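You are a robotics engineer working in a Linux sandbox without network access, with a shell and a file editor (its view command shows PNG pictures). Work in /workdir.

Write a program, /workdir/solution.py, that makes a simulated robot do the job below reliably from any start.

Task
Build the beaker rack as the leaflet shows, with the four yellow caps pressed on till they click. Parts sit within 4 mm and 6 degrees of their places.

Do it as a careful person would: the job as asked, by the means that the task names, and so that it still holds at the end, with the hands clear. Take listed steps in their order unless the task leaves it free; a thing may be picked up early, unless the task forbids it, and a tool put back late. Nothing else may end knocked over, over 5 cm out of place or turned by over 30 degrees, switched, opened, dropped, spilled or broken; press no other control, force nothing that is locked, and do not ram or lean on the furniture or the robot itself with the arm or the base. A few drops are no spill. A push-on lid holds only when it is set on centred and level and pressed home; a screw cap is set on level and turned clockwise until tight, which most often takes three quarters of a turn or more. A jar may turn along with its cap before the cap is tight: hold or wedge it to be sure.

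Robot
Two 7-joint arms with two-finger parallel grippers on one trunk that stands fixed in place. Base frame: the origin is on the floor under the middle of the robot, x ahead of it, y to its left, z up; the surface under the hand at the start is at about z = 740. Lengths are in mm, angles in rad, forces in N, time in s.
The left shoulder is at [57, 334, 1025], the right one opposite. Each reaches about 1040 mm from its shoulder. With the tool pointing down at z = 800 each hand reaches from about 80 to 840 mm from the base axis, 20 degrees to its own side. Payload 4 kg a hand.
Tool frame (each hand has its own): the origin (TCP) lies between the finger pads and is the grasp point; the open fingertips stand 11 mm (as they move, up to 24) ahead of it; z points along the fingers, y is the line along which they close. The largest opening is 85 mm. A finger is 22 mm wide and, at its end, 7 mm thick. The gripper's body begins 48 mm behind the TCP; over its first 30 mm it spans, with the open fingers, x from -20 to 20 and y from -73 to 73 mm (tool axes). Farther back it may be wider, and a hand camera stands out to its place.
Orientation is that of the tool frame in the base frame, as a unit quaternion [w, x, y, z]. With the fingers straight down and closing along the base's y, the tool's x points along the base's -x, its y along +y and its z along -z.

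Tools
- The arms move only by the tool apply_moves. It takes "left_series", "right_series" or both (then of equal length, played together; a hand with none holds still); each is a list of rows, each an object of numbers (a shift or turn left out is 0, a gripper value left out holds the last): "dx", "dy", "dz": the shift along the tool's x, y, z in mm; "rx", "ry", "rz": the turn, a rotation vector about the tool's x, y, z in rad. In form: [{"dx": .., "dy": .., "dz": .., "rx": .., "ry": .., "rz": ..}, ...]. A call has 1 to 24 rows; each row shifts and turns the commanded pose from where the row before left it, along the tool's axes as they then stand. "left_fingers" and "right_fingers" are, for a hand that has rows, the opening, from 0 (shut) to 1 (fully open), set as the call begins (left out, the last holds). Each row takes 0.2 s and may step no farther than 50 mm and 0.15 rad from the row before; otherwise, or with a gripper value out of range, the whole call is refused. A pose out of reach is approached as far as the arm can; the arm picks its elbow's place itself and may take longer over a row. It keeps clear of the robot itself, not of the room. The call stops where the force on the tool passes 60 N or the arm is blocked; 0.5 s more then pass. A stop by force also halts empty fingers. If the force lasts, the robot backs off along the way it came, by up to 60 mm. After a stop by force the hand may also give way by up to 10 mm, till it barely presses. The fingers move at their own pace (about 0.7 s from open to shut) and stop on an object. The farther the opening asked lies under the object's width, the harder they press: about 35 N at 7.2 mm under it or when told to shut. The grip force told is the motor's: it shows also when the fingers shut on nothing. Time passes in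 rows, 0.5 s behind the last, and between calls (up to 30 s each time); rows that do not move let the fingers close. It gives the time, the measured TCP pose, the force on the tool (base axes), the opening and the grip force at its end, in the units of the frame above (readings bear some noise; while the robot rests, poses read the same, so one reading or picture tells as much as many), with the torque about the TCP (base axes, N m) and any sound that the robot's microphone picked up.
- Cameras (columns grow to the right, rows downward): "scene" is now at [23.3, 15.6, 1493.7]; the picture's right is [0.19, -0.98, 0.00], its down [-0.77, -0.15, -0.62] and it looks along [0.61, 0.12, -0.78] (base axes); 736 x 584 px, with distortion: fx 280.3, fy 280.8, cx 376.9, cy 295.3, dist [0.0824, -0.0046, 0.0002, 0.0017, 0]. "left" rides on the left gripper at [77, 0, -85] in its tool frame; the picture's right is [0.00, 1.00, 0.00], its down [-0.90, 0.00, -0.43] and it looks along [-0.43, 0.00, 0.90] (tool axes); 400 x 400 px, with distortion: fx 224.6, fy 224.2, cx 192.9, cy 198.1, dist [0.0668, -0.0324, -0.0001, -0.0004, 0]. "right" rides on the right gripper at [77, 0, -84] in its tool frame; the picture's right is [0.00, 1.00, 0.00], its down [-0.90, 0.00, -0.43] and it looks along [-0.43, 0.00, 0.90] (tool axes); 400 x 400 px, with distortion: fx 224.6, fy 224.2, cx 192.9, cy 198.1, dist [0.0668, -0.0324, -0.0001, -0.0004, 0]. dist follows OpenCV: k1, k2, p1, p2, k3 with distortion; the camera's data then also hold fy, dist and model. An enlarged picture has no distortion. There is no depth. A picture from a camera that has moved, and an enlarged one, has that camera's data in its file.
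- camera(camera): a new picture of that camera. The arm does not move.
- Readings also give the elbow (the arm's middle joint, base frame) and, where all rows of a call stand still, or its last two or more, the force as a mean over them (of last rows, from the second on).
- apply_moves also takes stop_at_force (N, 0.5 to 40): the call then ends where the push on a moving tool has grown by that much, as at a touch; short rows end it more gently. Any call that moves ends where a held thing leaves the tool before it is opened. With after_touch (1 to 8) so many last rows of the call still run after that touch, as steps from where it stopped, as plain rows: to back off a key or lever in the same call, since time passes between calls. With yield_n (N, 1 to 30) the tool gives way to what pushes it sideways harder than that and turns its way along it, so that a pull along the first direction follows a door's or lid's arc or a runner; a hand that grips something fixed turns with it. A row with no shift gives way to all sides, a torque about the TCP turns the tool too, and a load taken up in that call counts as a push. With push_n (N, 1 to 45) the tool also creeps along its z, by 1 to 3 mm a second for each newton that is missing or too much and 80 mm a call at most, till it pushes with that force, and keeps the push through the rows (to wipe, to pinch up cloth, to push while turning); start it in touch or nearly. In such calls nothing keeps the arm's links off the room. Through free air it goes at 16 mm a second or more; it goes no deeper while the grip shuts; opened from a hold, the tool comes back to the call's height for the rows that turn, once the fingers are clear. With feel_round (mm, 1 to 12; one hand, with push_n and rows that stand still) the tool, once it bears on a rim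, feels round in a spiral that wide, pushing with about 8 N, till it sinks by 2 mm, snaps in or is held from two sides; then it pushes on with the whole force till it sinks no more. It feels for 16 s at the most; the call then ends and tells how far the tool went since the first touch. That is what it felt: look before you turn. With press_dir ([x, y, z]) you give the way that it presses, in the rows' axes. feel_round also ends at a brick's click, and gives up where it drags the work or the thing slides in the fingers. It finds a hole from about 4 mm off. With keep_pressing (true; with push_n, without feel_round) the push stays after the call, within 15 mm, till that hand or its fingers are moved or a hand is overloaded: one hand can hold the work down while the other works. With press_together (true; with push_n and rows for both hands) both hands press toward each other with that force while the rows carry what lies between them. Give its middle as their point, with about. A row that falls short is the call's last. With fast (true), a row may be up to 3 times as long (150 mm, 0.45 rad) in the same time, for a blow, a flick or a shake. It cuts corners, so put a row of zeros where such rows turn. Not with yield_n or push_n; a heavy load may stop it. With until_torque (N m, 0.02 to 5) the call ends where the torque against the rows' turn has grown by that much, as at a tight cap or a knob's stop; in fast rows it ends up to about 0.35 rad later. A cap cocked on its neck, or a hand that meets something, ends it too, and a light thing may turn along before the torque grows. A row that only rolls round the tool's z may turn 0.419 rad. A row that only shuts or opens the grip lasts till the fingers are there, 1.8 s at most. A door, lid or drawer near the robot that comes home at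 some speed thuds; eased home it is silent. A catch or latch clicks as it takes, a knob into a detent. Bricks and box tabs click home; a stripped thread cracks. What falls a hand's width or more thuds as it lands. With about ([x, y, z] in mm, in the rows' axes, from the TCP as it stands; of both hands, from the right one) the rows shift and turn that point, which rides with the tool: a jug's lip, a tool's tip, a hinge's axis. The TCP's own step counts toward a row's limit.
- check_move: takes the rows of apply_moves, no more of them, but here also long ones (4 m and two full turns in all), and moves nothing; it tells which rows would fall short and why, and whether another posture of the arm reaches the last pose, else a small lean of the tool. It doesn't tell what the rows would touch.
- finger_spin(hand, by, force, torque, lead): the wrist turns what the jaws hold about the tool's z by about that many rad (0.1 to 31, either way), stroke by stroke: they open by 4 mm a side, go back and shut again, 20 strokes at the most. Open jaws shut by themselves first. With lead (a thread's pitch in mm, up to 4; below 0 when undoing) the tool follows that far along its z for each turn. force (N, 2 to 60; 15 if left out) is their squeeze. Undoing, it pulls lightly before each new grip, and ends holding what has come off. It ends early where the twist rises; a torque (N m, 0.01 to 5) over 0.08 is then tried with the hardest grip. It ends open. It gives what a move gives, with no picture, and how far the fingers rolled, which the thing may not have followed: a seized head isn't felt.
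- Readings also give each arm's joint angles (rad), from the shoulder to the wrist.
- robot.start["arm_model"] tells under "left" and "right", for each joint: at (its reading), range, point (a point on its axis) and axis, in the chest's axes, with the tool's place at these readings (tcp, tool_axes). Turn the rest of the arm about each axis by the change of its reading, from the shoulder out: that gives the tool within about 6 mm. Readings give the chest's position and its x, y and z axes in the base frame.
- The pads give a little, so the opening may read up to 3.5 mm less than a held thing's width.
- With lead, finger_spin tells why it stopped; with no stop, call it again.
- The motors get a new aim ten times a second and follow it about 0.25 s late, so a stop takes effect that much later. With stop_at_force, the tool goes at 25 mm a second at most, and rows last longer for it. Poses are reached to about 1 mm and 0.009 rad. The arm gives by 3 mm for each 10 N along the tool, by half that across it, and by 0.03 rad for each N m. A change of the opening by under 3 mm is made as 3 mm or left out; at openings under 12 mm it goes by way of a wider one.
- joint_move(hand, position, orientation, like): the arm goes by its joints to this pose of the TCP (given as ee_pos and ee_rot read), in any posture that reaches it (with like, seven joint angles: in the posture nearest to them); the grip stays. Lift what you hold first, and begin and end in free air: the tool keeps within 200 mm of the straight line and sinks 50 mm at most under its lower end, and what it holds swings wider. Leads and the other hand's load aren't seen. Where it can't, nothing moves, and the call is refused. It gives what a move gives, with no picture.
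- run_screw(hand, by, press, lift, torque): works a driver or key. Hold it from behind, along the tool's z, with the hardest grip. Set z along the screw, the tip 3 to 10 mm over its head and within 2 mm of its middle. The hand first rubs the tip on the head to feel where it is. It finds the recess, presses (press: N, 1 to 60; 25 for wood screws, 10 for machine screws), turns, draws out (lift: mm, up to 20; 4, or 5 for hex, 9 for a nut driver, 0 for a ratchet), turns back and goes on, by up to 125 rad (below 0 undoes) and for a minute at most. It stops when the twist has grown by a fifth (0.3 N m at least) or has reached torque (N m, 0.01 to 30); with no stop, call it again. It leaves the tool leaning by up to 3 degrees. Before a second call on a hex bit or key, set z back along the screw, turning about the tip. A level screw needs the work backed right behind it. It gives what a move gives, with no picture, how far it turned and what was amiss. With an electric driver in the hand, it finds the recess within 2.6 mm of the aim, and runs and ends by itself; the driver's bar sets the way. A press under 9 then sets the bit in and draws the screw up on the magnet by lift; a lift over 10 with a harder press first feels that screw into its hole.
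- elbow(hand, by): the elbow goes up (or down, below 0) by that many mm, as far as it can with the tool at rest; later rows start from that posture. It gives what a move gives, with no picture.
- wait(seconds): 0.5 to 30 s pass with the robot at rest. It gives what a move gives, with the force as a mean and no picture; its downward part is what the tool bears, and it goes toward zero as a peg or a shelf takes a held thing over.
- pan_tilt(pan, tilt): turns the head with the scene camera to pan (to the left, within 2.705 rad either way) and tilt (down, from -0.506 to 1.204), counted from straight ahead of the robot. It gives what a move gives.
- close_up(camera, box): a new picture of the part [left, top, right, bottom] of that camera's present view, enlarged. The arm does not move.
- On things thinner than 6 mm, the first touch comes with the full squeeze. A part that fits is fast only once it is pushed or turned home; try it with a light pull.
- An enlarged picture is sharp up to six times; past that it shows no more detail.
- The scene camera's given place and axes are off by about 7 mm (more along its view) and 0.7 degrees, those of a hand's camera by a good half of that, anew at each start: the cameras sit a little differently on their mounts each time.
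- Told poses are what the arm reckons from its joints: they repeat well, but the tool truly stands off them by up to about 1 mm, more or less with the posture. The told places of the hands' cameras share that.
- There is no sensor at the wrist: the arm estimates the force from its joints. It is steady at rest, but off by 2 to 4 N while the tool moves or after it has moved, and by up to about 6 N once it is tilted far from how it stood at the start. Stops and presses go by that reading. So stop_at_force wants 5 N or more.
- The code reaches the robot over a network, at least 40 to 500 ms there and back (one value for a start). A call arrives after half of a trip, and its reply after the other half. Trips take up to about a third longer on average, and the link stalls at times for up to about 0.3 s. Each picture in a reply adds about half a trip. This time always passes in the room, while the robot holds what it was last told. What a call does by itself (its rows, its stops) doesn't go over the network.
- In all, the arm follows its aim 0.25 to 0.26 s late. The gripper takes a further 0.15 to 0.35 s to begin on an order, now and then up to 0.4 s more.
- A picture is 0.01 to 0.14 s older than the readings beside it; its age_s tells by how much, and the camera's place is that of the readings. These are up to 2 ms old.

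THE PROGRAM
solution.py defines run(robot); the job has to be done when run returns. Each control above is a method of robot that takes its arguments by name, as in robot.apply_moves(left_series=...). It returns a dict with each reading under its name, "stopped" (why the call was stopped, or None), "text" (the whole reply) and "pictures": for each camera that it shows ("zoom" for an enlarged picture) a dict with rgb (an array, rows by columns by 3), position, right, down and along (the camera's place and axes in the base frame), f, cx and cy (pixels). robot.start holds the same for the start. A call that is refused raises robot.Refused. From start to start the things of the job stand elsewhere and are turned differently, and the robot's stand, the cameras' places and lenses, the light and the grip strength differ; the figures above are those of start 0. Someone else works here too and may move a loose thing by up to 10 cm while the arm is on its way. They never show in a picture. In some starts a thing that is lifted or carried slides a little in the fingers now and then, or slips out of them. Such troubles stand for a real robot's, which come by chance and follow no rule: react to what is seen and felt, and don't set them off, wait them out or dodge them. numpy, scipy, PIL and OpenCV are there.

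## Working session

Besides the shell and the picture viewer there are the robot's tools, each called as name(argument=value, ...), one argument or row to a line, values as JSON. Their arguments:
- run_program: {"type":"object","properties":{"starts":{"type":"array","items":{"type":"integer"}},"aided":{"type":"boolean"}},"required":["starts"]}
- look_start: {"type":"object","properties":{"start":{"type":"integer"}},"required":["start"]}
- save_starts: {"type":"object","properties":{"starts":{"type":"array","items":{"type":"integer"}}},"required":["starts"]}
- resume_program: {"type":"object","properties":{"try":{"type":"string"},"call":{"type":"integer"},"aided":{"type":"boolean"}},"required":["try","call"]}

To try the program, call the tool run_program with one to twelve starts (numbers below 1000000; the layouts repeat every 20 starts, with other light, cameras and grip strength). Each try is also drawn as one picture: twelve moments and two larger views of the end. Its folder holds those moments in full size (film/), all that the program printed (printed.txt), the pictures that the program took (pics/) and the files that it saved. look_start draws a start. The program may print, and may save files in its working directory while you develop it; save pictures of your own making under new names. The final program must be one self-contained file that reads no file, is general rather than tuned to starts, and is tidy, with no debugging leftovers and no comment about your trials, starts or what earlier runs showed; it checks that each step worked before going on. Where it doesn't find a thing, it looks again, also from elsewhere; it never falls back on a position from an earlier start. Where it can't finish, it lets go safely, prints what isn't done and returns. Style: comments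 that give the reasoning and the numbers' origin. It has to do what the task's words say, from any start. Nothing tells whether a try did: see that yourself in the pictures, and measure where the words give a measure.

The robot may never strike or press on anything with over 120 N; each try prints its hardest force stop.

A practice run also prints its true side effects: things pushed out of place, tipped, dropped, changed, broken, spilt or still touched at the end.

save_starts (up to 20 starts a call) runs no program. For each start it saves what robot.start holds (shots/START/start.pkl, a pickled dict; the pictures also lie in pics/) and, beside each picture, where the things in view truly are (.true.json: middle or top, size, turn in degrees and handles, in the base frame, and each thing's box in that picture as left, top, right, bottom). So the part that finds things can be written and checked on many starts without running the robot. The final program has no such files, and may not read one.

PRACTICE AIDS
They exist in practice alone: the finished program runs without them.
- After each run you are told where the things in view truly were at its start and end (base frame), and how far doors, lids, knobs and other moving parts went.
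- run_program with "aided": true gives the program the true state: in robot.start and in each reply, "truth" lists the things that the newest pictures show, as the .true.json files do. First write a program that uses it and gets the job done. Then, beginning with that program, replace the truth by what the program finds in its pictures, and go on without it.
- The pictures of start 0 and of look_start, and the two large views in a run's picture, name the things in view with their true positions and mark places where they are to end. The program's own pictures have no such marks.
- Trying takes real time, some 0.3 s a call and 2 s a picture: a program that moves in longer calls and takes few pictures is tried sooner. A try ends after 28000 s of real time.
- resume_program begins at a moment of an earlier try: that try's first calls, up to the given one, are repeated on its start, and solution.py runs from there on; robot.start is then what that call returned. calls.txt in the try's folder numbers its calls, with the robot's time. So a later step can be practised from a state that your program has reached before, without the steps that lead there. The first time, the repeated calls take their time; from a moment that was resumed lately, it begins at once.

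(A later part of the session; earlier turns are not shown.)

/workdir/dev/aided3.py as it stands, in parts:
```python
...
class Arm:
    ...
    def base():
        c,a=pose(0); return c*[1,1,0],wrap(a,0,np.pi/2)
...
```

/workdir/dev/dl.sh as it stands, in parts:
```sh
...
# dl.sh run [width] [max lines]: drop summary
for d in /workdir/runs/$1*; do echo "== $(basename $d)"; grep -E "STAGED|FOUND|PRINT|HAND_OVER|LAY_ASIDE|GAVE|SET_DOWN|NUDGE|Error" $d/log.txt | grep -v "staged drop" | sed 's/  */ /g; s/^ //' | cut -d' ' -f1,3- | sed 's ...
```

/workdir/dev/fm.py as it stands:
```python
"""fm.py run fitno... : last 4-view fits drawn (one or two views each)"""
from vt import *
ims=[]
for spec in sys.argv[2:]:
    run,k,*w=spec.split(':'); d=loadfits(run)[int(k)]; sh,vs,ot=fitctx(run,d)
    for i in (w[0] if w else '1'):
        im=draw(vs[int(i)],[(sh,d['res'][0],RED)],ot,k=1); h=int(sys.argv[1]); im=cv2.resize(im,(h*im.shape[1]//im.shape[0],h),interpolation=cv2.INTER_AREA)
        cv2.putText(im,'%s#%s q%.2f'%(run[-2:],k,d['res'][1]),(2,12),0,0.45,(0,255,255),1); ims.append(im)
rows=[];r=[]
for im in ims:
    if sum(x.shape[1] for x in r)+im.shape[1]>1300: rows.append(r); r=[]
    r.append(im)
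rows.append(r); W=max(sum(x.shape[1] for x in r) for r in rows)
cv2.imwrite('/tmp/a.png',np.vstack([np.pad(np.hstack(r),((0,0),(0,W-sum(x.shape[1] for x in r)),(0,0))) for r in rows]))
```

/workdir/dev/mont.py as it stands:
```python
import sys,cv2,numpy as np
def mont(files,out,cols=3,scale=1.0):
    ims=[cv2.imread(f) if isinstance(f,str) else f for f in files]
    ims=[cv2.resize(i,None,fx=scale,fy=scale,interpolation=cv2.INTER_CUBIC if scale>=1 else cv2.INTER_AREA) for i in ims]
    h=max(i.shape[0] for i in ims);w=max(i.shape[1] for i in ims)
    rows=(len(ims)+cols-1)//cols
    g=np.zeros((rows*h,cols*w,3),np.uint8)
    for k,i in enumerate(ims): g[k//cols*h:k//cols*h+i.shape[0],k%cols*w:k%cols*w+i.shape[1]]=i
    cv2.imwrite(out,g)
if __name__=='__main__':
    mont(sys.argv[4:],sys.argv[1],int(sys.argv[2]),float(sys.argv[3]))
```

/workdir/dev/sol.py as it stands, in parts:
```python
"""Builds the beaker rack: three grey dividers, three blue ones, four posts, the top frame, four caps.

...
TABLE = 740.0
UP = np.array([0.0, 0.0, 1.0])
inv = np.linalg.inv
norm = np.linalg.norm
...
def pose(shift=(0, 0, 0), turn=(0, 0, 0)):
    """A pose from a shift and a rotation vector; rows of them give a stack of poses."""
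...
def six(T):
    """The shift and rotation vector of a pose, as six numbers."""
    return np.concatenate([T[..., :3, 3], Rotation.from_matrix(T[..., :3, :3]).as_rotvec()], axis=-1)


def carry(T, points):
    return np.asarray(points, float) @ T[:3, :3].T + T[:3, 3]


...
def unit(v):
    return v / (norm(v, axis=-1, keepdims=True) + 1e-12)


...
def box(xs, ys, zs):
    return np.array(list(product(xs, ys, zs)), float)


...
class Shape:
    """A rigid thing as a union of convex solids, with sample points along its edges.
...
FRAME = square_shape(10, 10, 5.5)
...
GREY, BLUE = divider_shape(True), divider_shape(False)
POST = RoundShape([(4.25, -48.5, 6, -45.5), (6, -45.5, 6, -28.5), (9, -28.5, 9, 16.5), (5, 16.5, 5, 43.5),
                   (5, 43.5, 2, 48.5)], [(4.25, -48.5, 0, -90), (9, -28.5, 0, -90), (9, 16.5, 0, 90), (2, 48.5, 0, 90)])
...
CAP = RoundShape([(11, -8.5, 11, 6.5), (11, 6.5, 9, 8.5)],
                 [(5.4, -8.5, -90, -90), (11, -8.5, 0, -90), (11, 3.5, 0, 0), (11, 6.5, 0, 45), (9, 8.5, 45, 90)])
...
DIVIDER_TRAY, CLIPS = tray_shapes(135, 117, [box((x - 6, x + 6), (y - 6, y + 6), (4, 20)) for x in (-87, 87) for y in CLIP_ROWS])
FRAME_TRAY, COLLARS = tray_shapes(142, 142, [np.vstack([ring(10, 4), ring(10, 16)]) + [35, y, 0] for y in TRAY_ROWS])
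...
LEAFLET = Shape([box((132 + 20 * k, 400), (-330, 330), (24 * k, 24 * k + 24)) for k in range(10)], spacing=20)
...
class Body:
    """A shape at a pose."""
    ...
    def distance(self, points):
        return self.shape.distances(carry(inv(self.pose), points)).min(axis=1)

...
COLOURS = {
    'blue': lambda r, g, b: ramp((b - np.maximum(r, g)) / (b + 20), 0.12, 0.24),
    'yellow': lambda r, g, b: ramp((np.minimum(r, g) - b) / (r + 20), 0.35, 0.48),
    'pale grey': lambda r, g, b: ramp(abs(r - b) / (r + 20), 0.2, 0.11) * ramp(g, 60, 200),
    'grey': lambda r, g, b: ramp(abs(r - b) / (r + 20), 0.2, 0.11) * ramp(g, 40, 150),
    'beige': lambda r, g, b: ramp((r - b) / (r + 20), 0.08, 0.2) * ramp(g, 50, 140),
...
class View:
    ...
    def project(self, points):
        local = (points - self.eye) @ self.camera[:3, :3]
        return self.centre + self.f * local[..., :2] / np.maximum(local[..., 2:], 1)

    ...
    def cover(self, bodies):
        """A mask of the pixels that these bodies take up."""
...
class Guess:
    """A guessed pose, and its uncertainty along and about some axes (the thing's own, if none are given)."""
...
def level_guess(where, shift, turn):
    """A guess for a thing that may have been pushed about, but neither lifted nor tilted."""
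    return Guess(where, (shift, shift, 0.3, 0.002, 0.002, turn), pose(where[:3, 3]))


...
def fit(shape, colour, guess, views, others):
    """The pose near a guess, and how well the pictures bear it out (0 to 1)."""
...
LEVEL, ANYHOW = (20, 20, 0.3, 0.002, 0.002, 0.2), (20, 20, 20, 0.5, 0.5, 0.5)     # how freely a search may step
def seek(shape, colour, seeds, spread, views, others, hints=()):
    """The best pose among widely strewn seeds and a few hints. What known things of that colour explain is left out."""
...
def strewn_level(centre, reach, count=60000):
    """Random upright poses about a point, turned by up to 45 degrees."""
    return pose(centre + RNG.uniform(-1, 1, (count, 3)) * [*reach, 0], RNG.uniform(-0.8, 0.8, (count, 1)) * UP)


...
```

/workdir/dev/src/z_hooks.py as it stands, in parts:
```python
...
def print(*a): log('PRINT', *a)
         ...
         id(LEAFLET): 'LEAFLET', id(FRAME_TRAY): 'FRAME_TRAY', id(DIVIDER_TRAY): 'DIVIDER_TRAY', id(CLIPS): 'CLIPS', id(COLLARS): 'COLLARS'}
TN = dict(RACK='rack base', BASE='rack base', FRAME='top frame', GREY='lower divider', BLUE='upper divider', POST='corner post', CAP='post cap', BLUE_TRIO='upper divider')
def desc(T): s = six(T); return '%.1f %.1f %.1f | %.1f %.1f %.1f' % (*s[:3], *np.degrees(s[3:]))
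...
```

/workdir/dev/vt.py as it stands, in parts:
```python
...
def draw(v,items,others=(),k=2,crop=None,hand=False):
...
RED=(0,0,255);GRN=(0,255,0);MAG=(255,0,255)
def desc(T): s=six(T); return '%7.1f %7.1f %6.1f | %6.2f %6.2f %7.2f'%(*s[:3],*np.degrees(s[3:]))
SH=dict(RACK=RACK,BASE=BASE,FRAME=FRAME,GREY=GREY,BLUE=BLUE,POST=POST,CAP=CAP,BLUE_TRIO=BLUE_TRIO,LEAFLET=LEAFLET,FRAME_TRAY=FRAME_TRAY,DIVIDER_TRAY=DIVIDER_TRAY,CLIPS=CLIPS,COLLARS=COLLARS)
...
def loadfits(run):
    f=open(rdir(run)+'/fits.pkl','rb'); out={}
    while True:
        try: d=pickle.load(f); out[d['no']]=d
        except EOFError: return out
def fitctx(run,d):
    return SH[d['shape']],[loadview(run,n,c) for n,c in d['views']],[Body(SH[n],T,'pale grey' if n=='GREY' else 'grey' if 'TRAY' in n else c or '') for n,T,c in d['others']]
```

```bash
cd /workdir/dev && cat ../runs/0{10,11,15,17,18,19,20,21,22,23,24,25,26,27,28,29,31}_*/log.txt 2>/dev/null | grep -E "PRINT.*(slipped|not seen in the hand)" | awk '{$1="";$2="";print}' | sort | uniq -c; f() { awk -v a=$2 -v b=$3 '$1>=a && $1<=b' ../runs/$1/log.txt | grep -E "seek (POST|CAP)|fit (POST|CAP)|FOUND" | sed 's/  */ /g; s/yaw [-0-9.]* //; s/| .* ERR/E/' | cut -d' ' -f2,4- | cut -c1-120; }; f 031_start23 259 392; echo; f 031_start26 431 560; echo; f 031_start28 280 381
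```

```text
      1   PRINT blue divider: it has slipped out
      1   PRINT cap: it has slipped out
      2   PRINT grey divider: it has slipped out
      1   PRINT post: it has slipped out
296.8 #93 fit POST [146, 148, 150] q 0.66 602.3 313.1 792.2 E [0.3 0.1 0.2] tilt 0.1/0 0.2s
296.8 #94 fit POST [146, 148, 150] q 0.59 598.8 269.2 792.2 E [-0.2 0.2 0.2] tilt 0.1/0 0.2s
296.8 #95 fit POST [146, 148, 150] q 0.61 595.4 225.4 792.4 E [-0.6 -0.6 0.4] tilt 0.1/0 0.2s
296.8 #96 seek POST [146, 148, 150] q 0.01 607.8 356.4 791.9 E [ 5.8 43.4 -0.1] tilt 1.8/0 2.6s
296.8 #97 fit POST [146, 148, 150] q 0.01 607.8 356.4 791.9 E [ 5.8 43.4 -0.1] tilt 1.8/0 0.1s
296.8 #98 fit POST [146, 148, 150] q 0.00 607.9 356.4 789.4 E [ 5.9 43.4 -2.6] tilt 178.2/0 0.1s
317.2 #99 fit POST [153, 155, 157] q 0.65 602.4 313.2 792.3 E [0.4 0.2 0.3] tilt 0.1/0 0.2s
317.2 #100 fit POST [153, 155, 157] q 0.62 598.9 269.4 792.5 E [-0.1 0.4 0.5] tilt 0.1/0 0.2s
317.2 #101 fit POST [153, 155, 157] q 0.65 595.4 225.5 792.6 E [-0.6 -0.5 0.6] tilt 0.1/0 0.2s
317.2 #102 seek POST [153, 155, 157] q 0.30 527.1 177.1 747.8 E [-68.9 -48.9 -44.2] tilt 86.1/0 3.6s
317.2 #103 fit POST [153, 155, 157] q 0.30 527.2 177.2 747.6 E [-68.8 -48.8 -44.4] tilt 85.7/0 0.3s
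317.2 #104 fit POST [153, 155, 157] q 0.31 527.7 178.1 746.6 E [-68.3 -47.9 -45.4] tilt 95.5/0 0.4s
342.2 #105 fit POST [159, 161, 163, 166] q 0.72 602.2 313.1 792.4 E [0.2 0.1 0.4] tilt 0.1/0 0.2s
342.2 #106 fit POST [159, 161, 163, 166] q 0.67 598.7 269.2 792.6 E [-0.3 0.2 0.6] tilt 0.1/0 0.3s
342.2 #107 fit POST [159, 161, 163, 166] q 0.60 595.5 225.4 792.5 E [-0.5 -0.6 0.5] tilt 0.1/0 0.2s
342.2 #108 seek POST [159, 161, 163, 166] q 0.00 638.9 153.4 908.4 E [ 42.9 -72.6 116.4] tilt 0.2/0 4.1s
342.2 #109 fit POST [159, 161, 163, 166] q 0.00 638.9 153.4 908.4 E [ 42.9 -72.6 116.4] tilt 0.2/0 0.1s
342.2 #110 fit POST [159, 161, 163, 166] q 0.00 638.9 153.4 905.9 E [ 42.9 -72.6 113.9] tilt 179.8/0 0.2s
363.8 #111 fit POST [169, 171, 173] q 0.59 602.5 313.2 792.5 E [0.5 0.2 0.5] tilt 0.1/0 0.3s
363.8 #112 fit POST [169, 171, 173] q 0.57 599.2 268.9 792.6 E [ 0.2 -0.1 0.6] tilt 0.1/0 0.2s
363.8 #113 fit POST [169, 171, 173] q 0.66 595.5 225.6 792.7 E [-0.5 -0.4 0.7] tilt 0.1/0 0.2s
363.8 #114 seek POST [169, 171, 173] q 0.00 606.7 170.8 748.5 E [ 10.7 -55.2 -43.5] tilt 90.6/0 4.4s
363.8 #115 fit POST [169, 171, 173] q 0.36 607.3 172.3 747.9 E [ 11.3 -53.7 -44.1] tilt 89.1/0 1.0s
363.8 #116 fit POST [169, 171, 173] q 0.44 610.7 171.4 746.2 E [ 14.7 -54.6 -45.8] tilt 93.4/0 0.4s
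390.8 #117 fit POST [175, 177, 179, 182] q 0.77 602.3 313.1 792.5 E [0.3 0.1 0.5] tilt 0.1/0 0.3s
390.8 #118 fit POST [175, 177, 179, 182] q 0.64 598.7 269.1 792.7 E [-0.3 0.1 0.7] tilt 0.1/0 0.4s
390.8 #119 fit POST [175, 177, 179, 182] q 0.59 595.6 225.5 792.6 E [-0.4 -0.5 0.6] tilt 0.2/0 0.7s
390.8 #120 seek POST [175, 177, 179, 182] q 0.02 640.3 155.2 907.3 E [ 44.3 -70.8 115.3] tilt 4.1/0 7.0s
390.8 #121 fit POST [175, 177, 179, 182] q 0.04 644.5 154.2 911.4 E [ 48.5 -71.8 119.4] tilt 8.5/0 0.6s
390.8 #122 fit POST [175, 177, 179, 182] q 0.04 640.5 155.2 905.0 E [ 44.5 -70.8 113. ] tilt 176.1/0 0.4s
390.8 FOUND 638.9 153.4 908.4 E [ 42.9 -72.6 116.4] tilt 0.2/0

466.6 #156 fit CAP [265, 267, 269] q 0.00 430.7 379.5 751.9 E [-0.3 -0.5 -0.1] tilt 0.2/0 0.2s
466.6 #157 fit CAP [265, 267, 269] q 0.00 432.3 335.5 752.0 E [-0.7 -0.5 0. ] tilt 0.2/0 0.1s
466.6 #158 fit CAP [265, 267, 269] q 0.00 434.0 291.6 752.2 E [-0. -0.4 0.2] tilt 0.2/0 0.2s
466.6 #159 seek CAP [265, 267, 269] q 0.00 429.9 423.4 751.8 E [-1.1 43.4 -0.2] tilt 0.2/0 5.5s
466.6 #160 fit CAP [265, 267, 269] q 0.00 429.9 423.4 751.8 E [-1.1 43.4 -0.2] tilt 0.2/0 0.1s
466.6 #161 fit CAP [265, 267, 269] q 0.00 429.9 423.4 752.6 E [-1.1 43.4 0.6] tilt 179.8/0 0.1s
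487.8 #162 fit CAP [272, 274, 276] q 0.00 430.7 379.5 751.9 E [-0.3 -0.5 -0.1] tilt 0.2/0 0.2s
487.8 #163 fit CAP [272, 274, 276] q 0.00 432.3 335.5 752.0 E [-0.7 -0.5 0. ] tilt 0.2/0 0.2s
487.8 #164 fit CAP [272, 274, 276] q 0.68 433.5 291.2 752.3 E [-0.5 -0.8 0.3] tilt 0.2/0 0.2s
487.8 #165 seek CAP [272, 274, 276] q 0.37 469.8 -2.6 799.3 E [ 35.8 -294.6 47.3] tilt 96.9/0 5.6s
487.8 #166 fit CAP [272, 274, 276] q 0.37 469.8 -2.7 799.3 E [ 35.8 -294.7 47.3] tilt 96.7/0 0.3s
487.8 #167 fit CAP [272, 274, 276] q 0.29 469.8 -2.0 799.6 E [ 35.8 -294. 47.6] tilt 87.1/0 0.3s
512.8 #168 fit CAP [279, 281, 283, 285] q 0.00 430.7 379.5 751.9 E [-0.3 -0.5 -0.1] tilt 0.2/0 0.2s
512.8 #169 fit CAP [279, 281, 283, 285] q 0.00 432.3 335.5 752.0 E [-0.7 -0.5 0. ] tilt 0.2/0 0.2s
512.8 #170 fit CAP [279, 281, 283, 285] q 0.00 433.5 291.2 752.3 E [-0.5 -0.8 0.3] tilt 0.2/0 0.2s
512.8 #171 seek CAP [279, 281, 283, 285] q 0.20 469.8 -25.2 804.2 E [ 35.8 -317.2 52.2] tilt 86.0/0 6.7s
512.8 #172 fit CAP [279, 281, 283, 285] q 0.21 469.7 -25.1 803.9 E [ 35.7 -317.1 51.9] tilt 86.3/0 0.4s
512.8 #173 fit CAP [279, 281, 283, 285] q 0.14 470.1 -27.4 803.8 E [ 36.1 -319.4 51.8] tilt 86.8/0 0.3s
535.3 #174 fit CAP [288, 290, 292] q 0.71 430.5 379.7 752.0 E [-0.5 -0.3 0. ] tilt 0.2/0 0.2s
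535.3 #175 fit CAP [288, 290, 292] q 0.72 432.3 335.8 752.1 E [-0.7 -0.2 0.1] tilt 0.2/0 0.3s
535.3 #176 fit CAP [288, 290, 292] q 0.73 433.8 291.6 752.3 E [-0.2 -0.4 0.3] tilt 0.2/0 0.3s
535.3 #177 seek CAP [288, 290, 292] q 0.36 389.3 194.1 766.2 E [-44.7 -97.9 14.2] tilt 86.4/0 4.8s
535.3 #178 fit CAP [288, 290, 292] q 0.35 389.3 193.7 766.6 E [-44.7 -98.3 14.6] tilt 85.7/0 0.5s
535.3 #179 fit CAP [288, 290, 292] q 0.36 389.4 192.5 766.7 E [-44.6 -99.5 14.7] tilt 105.5/0 0.4s
559.0 #180 fit CAP [294, 296, 298, 301] q 0.00 430.5 379.7 752.0 E [-0.5 -0.3 0. ] tilt 0.2/0 0.5s
559.0 #181 fit CAP [294, 296, 298, 301] q 0.71 431.5 334.9 752.1 E [-1.5 -1.1 0.1] tilt 0.2/0 0.2s
559.0 #182 fit CAP [294, 296, 298, 301] q 0.69 433.0 290.8 752.3 E [-1. -1.2 0.3] tilt 0.2/0 0.4s
559.0 #183 seek CAP [294, 296, 298, 301] q 0.19 430.6 203.7 756.0 E [ -3.4 -88.3 4. ] tilt 76.2/0 9.6s
559.0 #184 fit CAP [294, 296, 298, 301] q 0.20 430.5 203.8 756.0 E [ -3.5 -88.2 4. ] tilt 74.9/0 0.3s
559.0 #185 fit CAP [294, 296, 298, 301] q 0.16 430.7 202.2 755.8 E [ -3.3 -89.8 3.8] tilt 97.7/0 0.7s
559.0 FOUND 469.7 -25.1 803.9 E [ 35.7 -317.1 51.9] tilt 86.3/0

314.7 #115 fit POST [180, 182, 184] q 0.65 544.5 281.5 791.8 E [ 1.5 1.5 -0.2] tilt 0.2/0 0.3s
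314.7 #116 seek POST [180, 182, 184] q 0.00 548.4 324.3 791.9 E [ 5.4 44.3 -0.1] tilt 0.4/0 3.6s
314.7 #117 fit POST [180, 182, 184] q 0.00 548.4 324.4 791.9 E [ 5.4 44.4 -0.1] tilt 0.4/0 0.2s
314.7 #118 fit POST [180, 182, 184] q 0.00 548.4 324.4 789.4 E [ 5.4 44.4 -2.6] tilt 179.6/0 0.2s
335.6 #119 fit POST [187, 190, 192] q 0.59 544.1 281.5 792.3 E [1.1 1.5 0.3] tilt 0.2/0 0.2s
335.6 #120 seek POST [187, 190, 192] q 0.25 542.9 226.3 757.0 E [ -0.1 -53.7 -35. ] tilt 103.3/0 3.9s
335.6 #121 fit POST [187, 190, 192] q 0.25 543.0 226.2 757.3 E [ 0. -53.8 -34.7] tilt 102.9/0 0.4s
335.6 #122 fit POST [187, 190, 192] q 0.26 548.1 227.1 757.0 E [ 5.1 -52.9 -35. ] tilt 76.5/0 0.3s
358.6 #123 fit POST [194, 196, 198, 201] q 0.57 543.2 280.9 792.5 E [0.2 0.9 0.5] tilt 0.2/0 0.4s
358.6 #124 seek POST [194, 196, 198, 201] q 0.00 665.2 133.4 907.5 E [-57.8 -47.6 158.5] tilt 0.4/90 6.9s
358.6 #125 fit POST [194, 196, 198, 201] q 0.00 665.2 133.4 907.5 E [-57.8 -47.6 158.5] tilt 0.4/90 0.5s
358.6 #126 fit POST [194, 196, 198, 201] q 0.00 665.2 133.4 905.1 E [-57.8 -47.6 156.1] tilt 179.6/90 0.6s
380.1 #127 fit POST [204, 206, 208] q 0.54 544.2 281.3 792.7 E [1.2 1.3 0.7] tilt 0.2/0 0.8s
380.1 #128 seek POST [204, 206, 208] q 0.07 661.5 136.5 888.2 E [-61.5 -44.5 139.2] tilt 4.4/90 6.0s
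380.1 #129 fit POST [204, 206, 208] q 0.08 661.0 137.0 886.8 E [-62. -44. 137.8] tilt 5.4/90 0.6s
380.1 #130 fit POST [204, 206, 208] q 0.08 660.2 135.5 883.4 E [-62.8 -45.5 134.4] tilt 173.4/90 0.3s
380.1 FOUND 665.2 133.4 907.5 E [-57.8 -47.6 158.5] tilt 0.4/90
```

```bash
cd /workdir/dev && python fm.py 320 031_start23:96:012 031_start23:102:012 031_start28:120:012 031_start26:177:012
```

```text
(no output)
```

View /tmp/a.png

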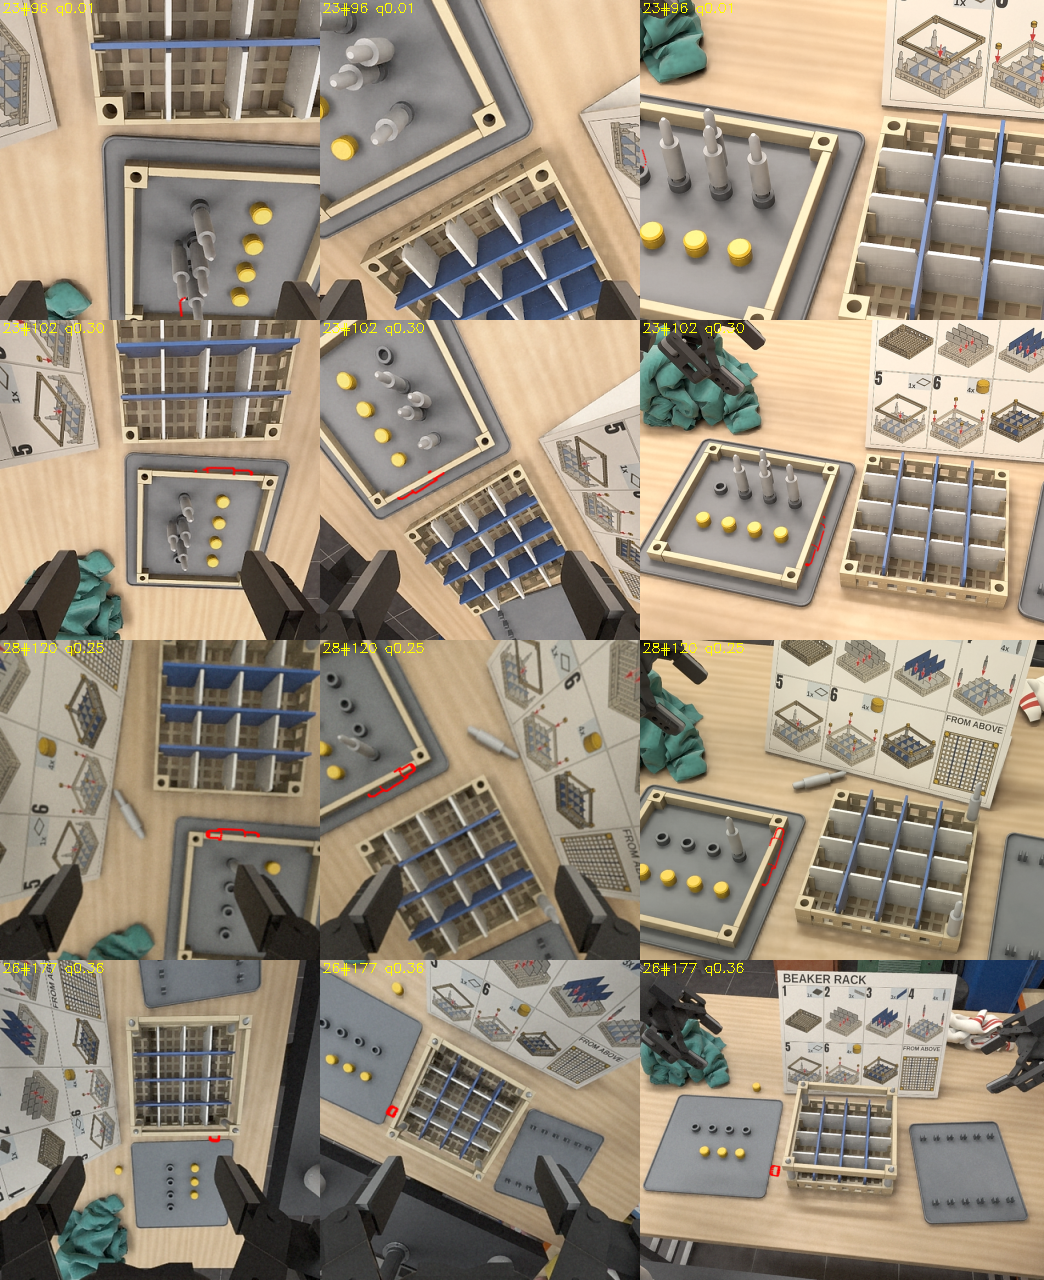

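```bash
cd /workdir/dev && grep -E "seek (FRAME|BLUE_TRIO)" ../runs/031_start2[368]/log.txt ../runs/029_start3[2789]/log.txt | cut -c1-90 | head -14; cat > /tmp/t.py <<'EOF'
from vt import *
ims=[]
for run in ['031_start23','031_start26','031_start28','029_start32','029_start37','029_start38','029_start39','031_start35','029_start25']:
    F=loadfits(run); d=[d for d in F.values() if d['kind']=='seek'][0]; sh,vs,ot=fitctx(run,d)
    ims.append(cv2.resize(vs[0].raw[:,:,::-1],(490,389),interpolation=cv2.INTER_AREA)[:260])
cv2.imwrite('/tmp/a.png',np.vstack([np.hstack(ims[i:i+3]) for i in (0,3,6)]))
EOF
python - < /tmp/t.py
```

```text
../runs/031_start23/log.txt:  58.9    59  #23 seek FRAME [21] q 0.79 566.7 294.4 753.5 | -
../runs/031_start23/log.txt:  58.9    60  #24 seek BLUE_TRIO [21] q 0.77 551.3 -322.5 773.
../runs/031_start26/log.txt:  54.7    55  #23 seek FRAME [21] q 0.77 466.5 358.8 753.5 | -
../runs/031_start26/log.txt:  54.7    57  #24 seek BLUE_TRIO [21] q 0.73 463.6 -296.9 771.
../runs/031_start26/log.txt: 347.4   401  #137 seek FRAME [214, 216, 218] q 0.75 475.1 302
../runs/031_start26/log.txt: 372.3   427  #140 seek FRAME [220, 222, 224, 227] q 0.65 475.
../runs/031_start28/log.txt:  56.5    56  #23 seek FRAME [21] q 0.80 518.7 351.8 753.3 | 0
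../runs/031_start28/log.txt:  56.5    57  #24 seek BLUE_TRIO [21] q 0.77 493.9 -291.3 772.
../runs/029_start32/log.txt:  55.8    68  #23 seek FRAME [21] q 0.78 559.1 301.3 753.0 | 0
../runs/029_start32/log.txt:  55.8    69  #24 seek BLUE_TRIO [21] q 0.73 571.5 -339.2 772.
../runs/029_start37/log.txt:  51.0    74  #23 seek FRAME [21] q 0.76 624.5 255.2 753.0 | 0
../runs/029_start37/log.txt:  51.0    76  #24 seek BLUE_TRIO [21] q 0.70 593.2 -370.2 771.
../runs/029_start38/log.txt:  55.0    68  #23 seek FRAME [21] q 0.79 518.4 305.5 753.9 | -
../runs/029_start38/log.txt:  55.0    69  #24 seek BLUE_TRIO [21] q 0.74 508.1 -347.6 772.
```

View /tmp/a.png

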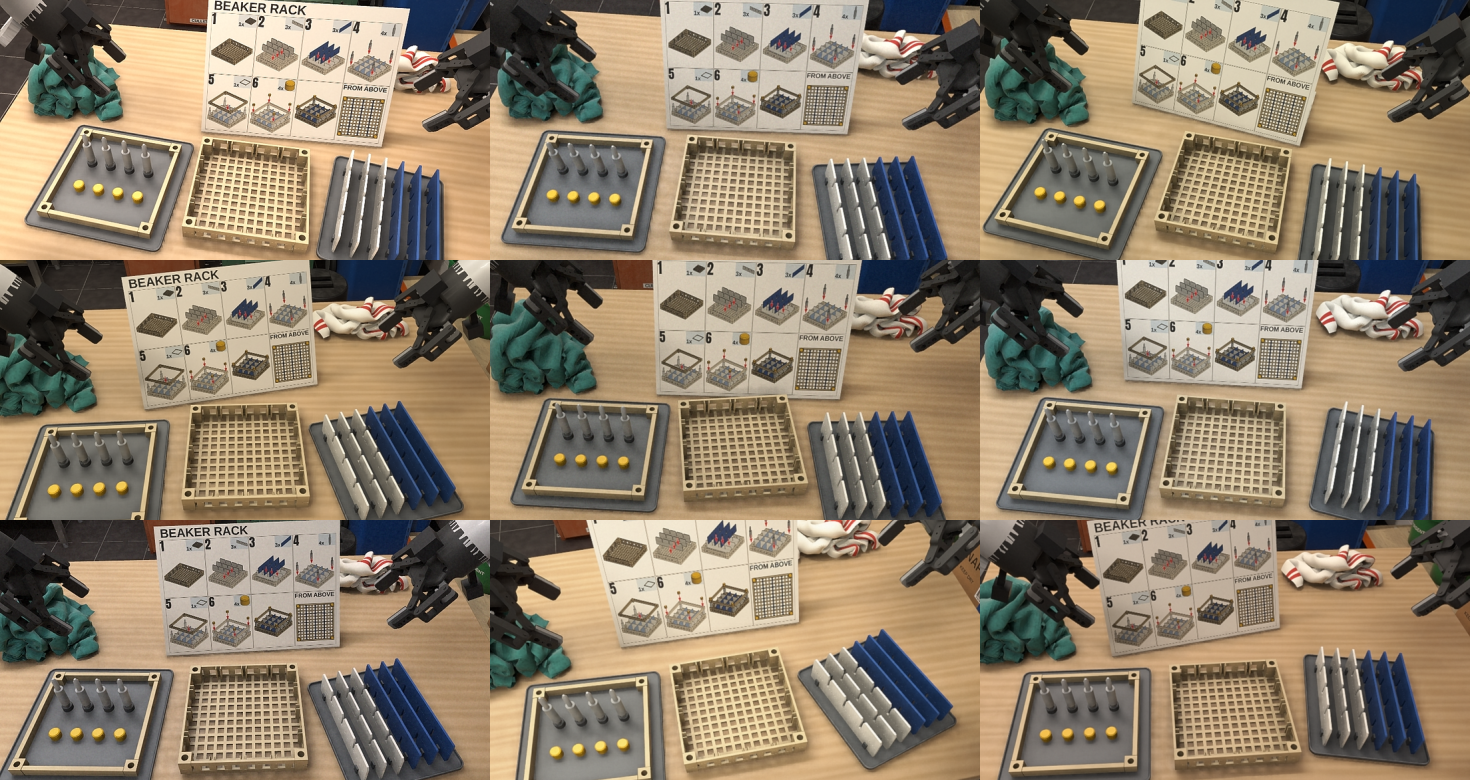

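```bash
cd /workdir/dev && cat > /tmp/t.py <<'EOF'
from vt import *
run='029_start32'; F=loadfits(run); d=[d for d in F.values() if d['kind']=='seek'][0]; sh,vs,ot=fitctx(run,d); v=vs[0]
k=v.size[0]/490; px=np.array([(144,409-260),(317,384-260),(309,0),(122,276-260)])*k
def corners(x):
    T=pose((x[0],x[1],741),x[2]*UP)@pose(turn=(0,-x[3],0)); return carry(T,[(0,x[4]/2,0),(0,-x[4]/2,0),(x[5],-x[4]/2,0),(x[5],x[4]/2,0)])
def res(x):
    uv=v.project(corners(x)); n=np.array([[0,1],[-1,0]])@unit(px[2]-px[1]); return np.r_[(uv-px)[[0,1,3]].ravel(),(uv[2]-px[1])@n]
x=least_squares(res,[800,0,0,0.9,420,300]).x; print(x,np.degrees(x[2:4]),res(x))
best=[]
for run in ['029_start32','029_start39','031_start23']:
    F=loadfits(run); d=[d for d in F.values() if d['kind']=='seek'][0]; sh,vs,ot=fitctx(run,d); base=ot[0].pose
    W,L=x[4],x[5]
    S=Shape([carry(pose(turn=(0,-x[3],0)),box((0,L),(-W/2,W/2),(-3,0)))],spacing=10)
    T,q=seek(S,'pale grey',strewn_level(np.r_[base[0,3]+200,base[1,3],741],(80,120),20000),LEVEL,vs,ot)
    print(run,desc(T),q)
    T,q=fit(S,'pale grey',Guess(T,(10,10,3,0.005,0.05,0.02)),vs,ot); print(run,desc(T),q)
    best.append(draw(vs[0],[(S,T,RED)],k=1)[:300,100:650])
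cv2.imwrite('/tmp/a.png',np.hstack(best))
EOF
python - < /tmp/t.py
```

```text
[774.46  13.43   0.15   1.04 421.46 303.83] [ 8.72 59.54] [ 0.33 -0.32  0.2   0.27 -0.34  0.06  0.15]
029_start32   776.2    13.7  740.1 |  -0.26  -0.68    8.71 0.7865825754500695
029_start32   778.8    14.3  738.0 |  -0.40  -2.50    8.39 0.8692831328763134
029_start39   759.0     5.9  740.4 |  -0.25  -0.68    2.30 0.7290075239483955
029_start39   760.8     6.2  739.0 |  -0.56  -2.42    1.86 0.7904331072984349
031_start23   752.9   -78.5  741.4 |  -0.24  -0.31    1.35 0.7573070042286091
031_start23   756.9   -78.7  737.7 |  -0.55  -2.50    1.23 0.8220781895433552
```

View /tmp/a.png

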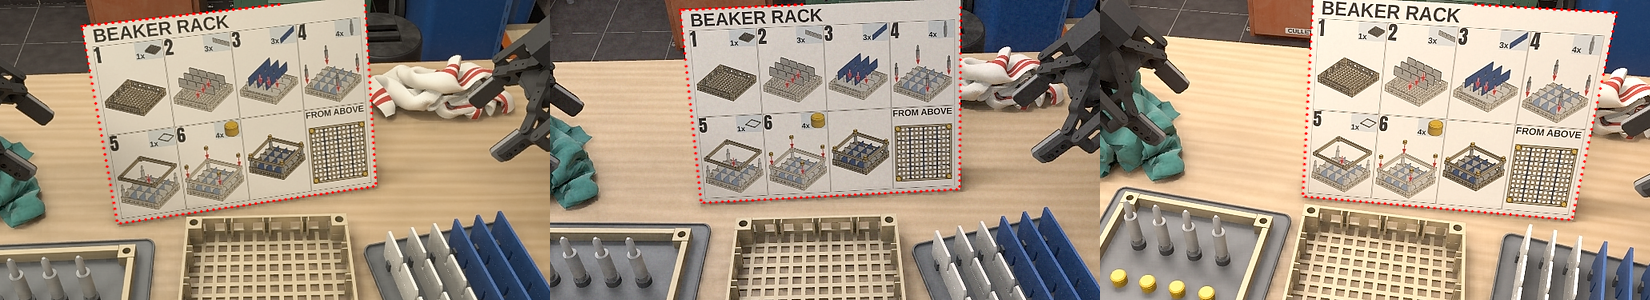

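```bash
cd /workdir/dev && cat > /tmp/t.py <<'EOF'
from vt import *
TN = dict(FRAME='top frame', GREY='lower divider', BLUE='upper divider', POST='corner post', CAP='post cap')
res={}
for r in sorted(glob.glob('/workdir/runs/02[1-9]_*')+glob.glob('/workdir/runs/031_*')):
    try: F=loadfits(r)
    except Exception: continue
    for k,d in F.items():
        if d['kind']=='seek' and d['shape'] in TN and len(d['views'])==4 and d['truth'] and k+2 in F:
            e=max(F[k+1],F[k+2],key=lambda x:x['res'][1]); T,q=e['res']
            ok=min([norm(T[:3,3]-x['centre']) for x in d['truth'] if x['name']==TN[d['shape']]]+[99])<5
            res.setdefault((d['shape'],bool(ok)),[]).append(round(q,2))
for k,v in sorted(res.items()): print(k,' '.join('%.2f'%x for x in sorted(v)).replace('0.','.'))
run='031_start23'; F=loadfits(run); d=F[96]; print([(x['centre'],x['tilt'],x['yaw']) for x in d['truth'] if x['name']=='corner post'])
EOF
python - < /tmp/t.py
```

```text
('BLUE', True) .58 .61 .61 .61 .62 .64 .64 .64 .65 .68 .68 .69 .70 .70 .71 .72 .73 .74 .75 .75 .75 .75 .76 .76 .76 .78 .81 .83 .84 .85 .87
('CAP', False) .00 .00 .00 .00 .00 .00 .00 .00 .00 .00 .00 .00 .00 .00 .00 .20 .21 .26 .28 .28 .29 .30 .30 .33 .34
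('CAP', True) .26 .26 .26 .26 .26 .26 .27 .27 .27 .27 .27 .27 .27 .27 .28 .28 .28 .28 .28 .28 .29 .29 .29 .29 .30 .30 .30 .30 .31 .31 .31 .35 .40 .42 .43 .43 .44 .45 .46 .46 .46 .47 .47 .47 .47 .48 .48 .48 .48 .48 .48 .48 .49 .49 .49 .49 .49 .49 .49 .49 .50 .50 .50 .50 .50 .50 .50 .50 .50 .51 .51 .51 .51 .52 .52 .52 .52 .52 .52 .53 .53 .53 .53 .53 .53 .53 .54 .54 .54 .54 .54 .54 .54 .54 .54 .55 .55 .55 .55 .55 .56 .56 .56 .56 .56 .56 .56 .56 .57 .57 .57 .57 .57 .57 .57 .57 .57 .57 .58 .58 .58 .58 .59 .59 .59 .59 .59 .60 .60 .62 .62 .63 .66 .66 .67 .67 .67 .68 .72
('FRAME', True) .58 .59 .60 .61 .61 .61 .62 .64 .64 .65 .65 .66 .67 .67 .77
('GREY', True) .60 .60 .61 .65 .67 .67 .67 .68 .69 .69 .69 .72 .73 .74 .74 .74 .75 .75 .75 .76 .76 .77 .78 .79 .79 .79 .80 .81 .81 .82 .82 .82 .82 .83 .83 .83 .83 .83 .83 .84 .84 .84 .84 .84 .84 .84 .84 .84 .85 .85 .85 .85 .85 .86 .86 .86 .86 .86 .86 .86 .86 .87
('POST', False) .00 .00 .00 .04 .07 .12 .13 .14 .15 .16 .18 .21 .22 .22 .23 .23 .23 .24 .24 .26 .27 .27 .27 .27 .30 .31 .31 .31 .32 .32 .32 .32 .33 .35 .35 .35 .36 .36 .36 .37 .39 .41 .42 .45 .46
('POST', True) .21 .26 .26 .30 .32 .32 .33 .33 .36 .36 .36 .37 .39 .40 .42 .43 .44 .44 .44 .44 .44 .45 .45 .45 .45 .46 .46 .46 .46 .46 .47 .48 .48 .49 .49 .52 .52 .53 .53 .54 .55 .56 .57 .58 .60 .60 .62 .65 .66 .73
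[([620.0, 276.0, 792.0], 0, -94.0), ([602.0, 313.0, 792.0], 0, -94.0), ([599.0, 269.0, 792.0], 0, -94.0), ([596.0, 226.0, 792.0], 0, -94.0)]
```

```bash
cd /workdir/dev && cat > /tmp/t.py <<'EOF'
from vt import *
ims=[]
def plate(x,y): return Shape([box((-x,x),(-y,y),(0,4))])
for run in ['031_start23','031_start26','031_start28','029_start32','029_start37','029_start38','029_start39','031_start35','029_start25']:
    F=loadfits(run); d=[d for d in F.values() if d['kind']=='seek'][0]; sh,vs,ot=fitctx(run,d)
    e=[d for d in F.values() if d['shape']=='GREY'][0]; _,_,ot=fitctx(run,e)
    row=[]
    for S,N in ((COLLARS,FRAME_TRAY),(CLIPS,DIVIDER_TRAY)):
        b=[o for o in ot if o.shape is S][0]; oo=[o for o in ot if o.shape not in (S,N,LEAFLET)]
        T,q=fit(S,'grey',level_guess(b.pose,5,0.03),vs,oo); row+=[*six(inv(b.pose)@T)[[0,1]],np.degrees(six(inv(b.pose)@T)[5]),q]
    print(run[-2:],np.array(row))
run='031_start28'; F=loadfits(run)
for k in (120,):
    sh,vs,ot=fitctx(run,F[k])
ks=[k for k,d in F.items() if d['kind']=='seek' and d['shape']=='POST' and len(d['views'])==4 and d['res'][1]>0.3]; print([(k,F[k]['res'][0][:3,3].round(),round(F[k]['res'][1],2)) for k in ks])
for k in ks[:2]:
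    sh,vs,ot=fitctx(run,F[k])
    for v in vs[:3]: ims.append(cv2.resize(draw(v,[(POST,F[k]['res'][0],RED)]+[(o.shape,o.pose,GRN) for o in ot if o.shape is COLLARS],[],k=1),(400,400)))
cv2.imwrite('/tmp/a.png',np.vstack([np.hstack(ims[:3]),np.hstack(ims[3:])]))
EOF
python - < /tmp/t.py
```

```text
23 [-1.96 -1.17 -0.16  0.54  0.76 -0.94  0.08  0.45]
26 [-1.94 -0.32 -0.18  0.54 -1.54 -7.81  0.02  0.42]
28 [-2.16 -0.97 -0.14  0.59  0.82 -1.14  0.31  0.44]
32 [-2.29 -1.66 -0.11  0.55 -0.9  -1.18  0.22  0.44]
37 [-0.76  1.13 -0.48  0.5  -1.97 -0.57  0.04  0.46]
38 [-1.68 -0.25 -0.27  0.51  0.8  -0.94  0.23  0.45]
39 [-2.17 -1.45 -0.09  0.59 -1.92 -0.41  0.25  0.45]
35 [-2.28 -3.31  0.03  0.56 -1.45  1.15 -0.23  0.46]
25 [-1.07  1.43 -0.39  0.51  0.98  0.22  0.33  0.42]
[(153, array([392., 295., 757.]), np.float64(0.31)), (206, array([567., 194., 744.]), np.float64(0.32)), (226, array([351., 298., 747.]), np.float64(0.3)), (232, array([352., 301., 746.]), np.float64(0.3)), (239, array([564., 195., 744.]), np.float64(0.34)), (246, array([351., 300., 746.]), np.float64(0.32)), (252, array([352., 302., 746.]), np.float64(0.31)), (258, array([351., 298., 746.]), np.float64(0.3)), (266, array([352., 302., 746.]), np.float64(0.32)), (272, array([349., 290., 746.]), np.float64(0.31))]
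```

View /tmp/a.png

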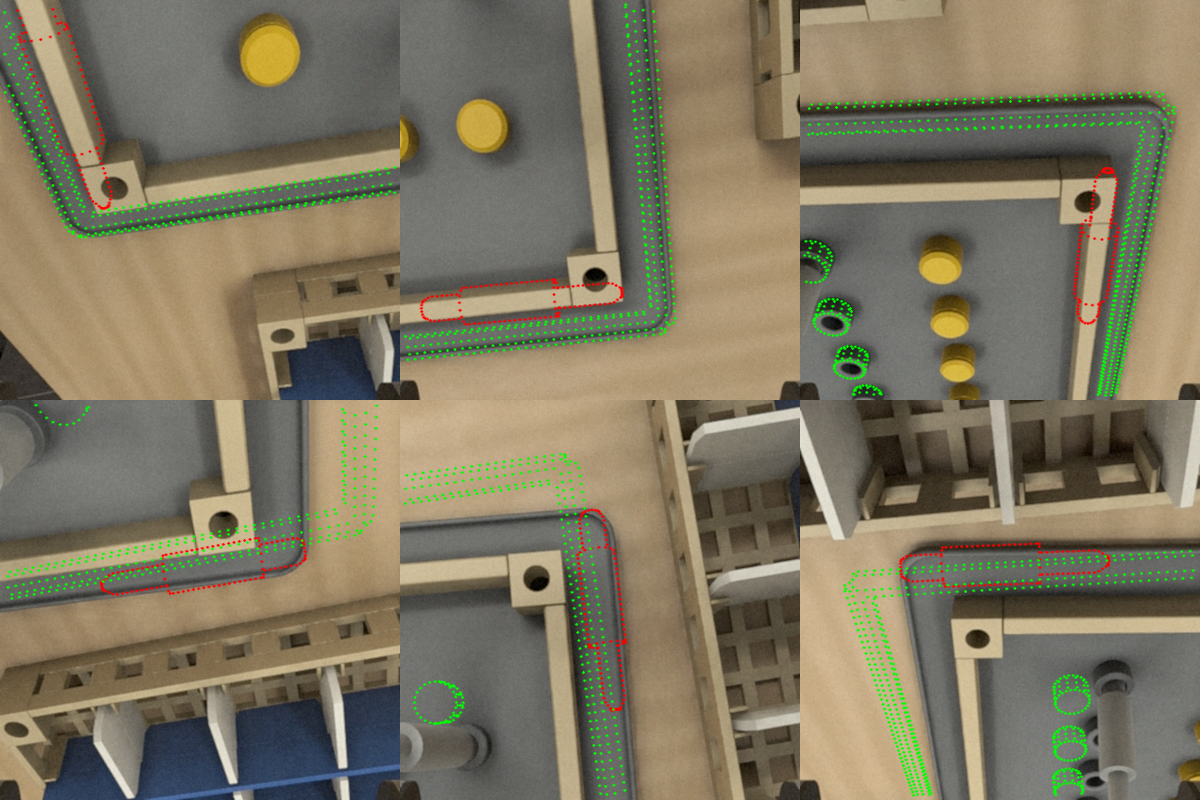

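```bash
cd /workdir/dev && cat > /tmp/t.py <<'EOF'
from vt import *
TN = dict(POST='corner post', CAP='post cap')
res={}
for r in sorted(glob.glob('/workdir/runs/02[1-9]_*')+glob.glob('/workdir/runs/031_*')):
    try: F=loadfits(r)
    except Exception: continue
    for k,d in F.items():
        if d['kind']=='seek' and d['shape'] in TN and len(d['views'])==4 and d['truth'] and k+2 in F:
            e=max(F[k+1],F[k+2],key=lambda x:x['res'][1]); T,q=e['res']; S=SH[d['shape']]
            if q<0.2: continue
            ok=min([norm(T[:3,3]-x['centre']) for x in d['truth'] if x['name']==TN[d['shape']]]+[99])<5
            ot=[Body(SH[n],P) for n,P,c in d['others'] if n not in('LEAFLET','COLLARS','CLIPS')]
            c=carry(T,S.corners); dep=max(TABLE-c[:,2].min(),*(-b.distance(c).min() for b in ot))
            col=''
            if S is CAP:
                sh,vs,o2=fitctx(r,d); ys=[]
                for v in vs:
                    m=v.cover([Body(CAP,T)]); ys.append(COLOURS['yellow'](*v.rgb[m].T).mean() if m.any() else 0)
                col='/%.0f'%(100*np.sort(ys)[-2])
            res.setdefault((d['shape'],bool(ok)),[]).append((round(q,2),round(dep),col))
for k,v in sorted(res.items()): print(k,' '.join('%.2f:%d%s'%x for x in sorted(set(v)) if x[0]<0.5 or x[1]>2).replace('0.','.'))
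EOF
python - < /tmp/t.py
```

```text
('CAP', False) .21:0/0 .26:6/78 .28:-5/0 .28:5/81 .29:-29/0 .30:5/76 .30:5/77 .33:5/80 .34:5/78
('CAP', True) .26:-1/14 .26:-1/78 .26:0/16 .26:0/77 .26:0/78 .27:0/77 .27:0/78 .28:0/77 .28:0/78 .28:0/79 .29:0/16 .29:0/77 .29:0/78 .30:0/13 .30:0/77 .30:0/79 .31:-1/14 .31:0/14 .35:2/82 .40:4/89 .42:-1/79 .43:1/77 .43:4/87 .44:1/77 .45:0/76 .46:-2/79 .46:0/73 .46:0/76 .47:0/27 .47:1/77 .47:1/78 .47:3/90 .48:0/72 .48:0/76 .48:0/77 .48:1/77 .48:1/78 .48:4/84 .48:4/87 .49:-2/79 .49:-1/78 .49:1/77 .49:1/78 .49:3/86 .49:4/86 .50:3/89 .50:4/86 .51:4/87 .51:4/89
('POST', False) .21:3 .22:2 .23:-7 .23:2 .23:3 .24:2 .26:5 .27:2 .27:6 .30:3 .31:3 .31:5 .32:3 .32:4 .32:5 .33:4 .35:-23 .35:5 .36:-21 .36:-20 .36:5 .37:6 .39:1 .41:3 .42:3 .45:2 .46:3
('POST', True) .21:-1 .26:-1 .30:-5 .32:-5 .32:-1 .33:-5 .33:1 .36:-1 .36:0 .37:-1 .39:2 .40:1 .42:-1 .43:-2 .44:0 .44:1 .45:0 .46:0 .46:1 .47:0 .48:0 .49:-2 .49:0
```

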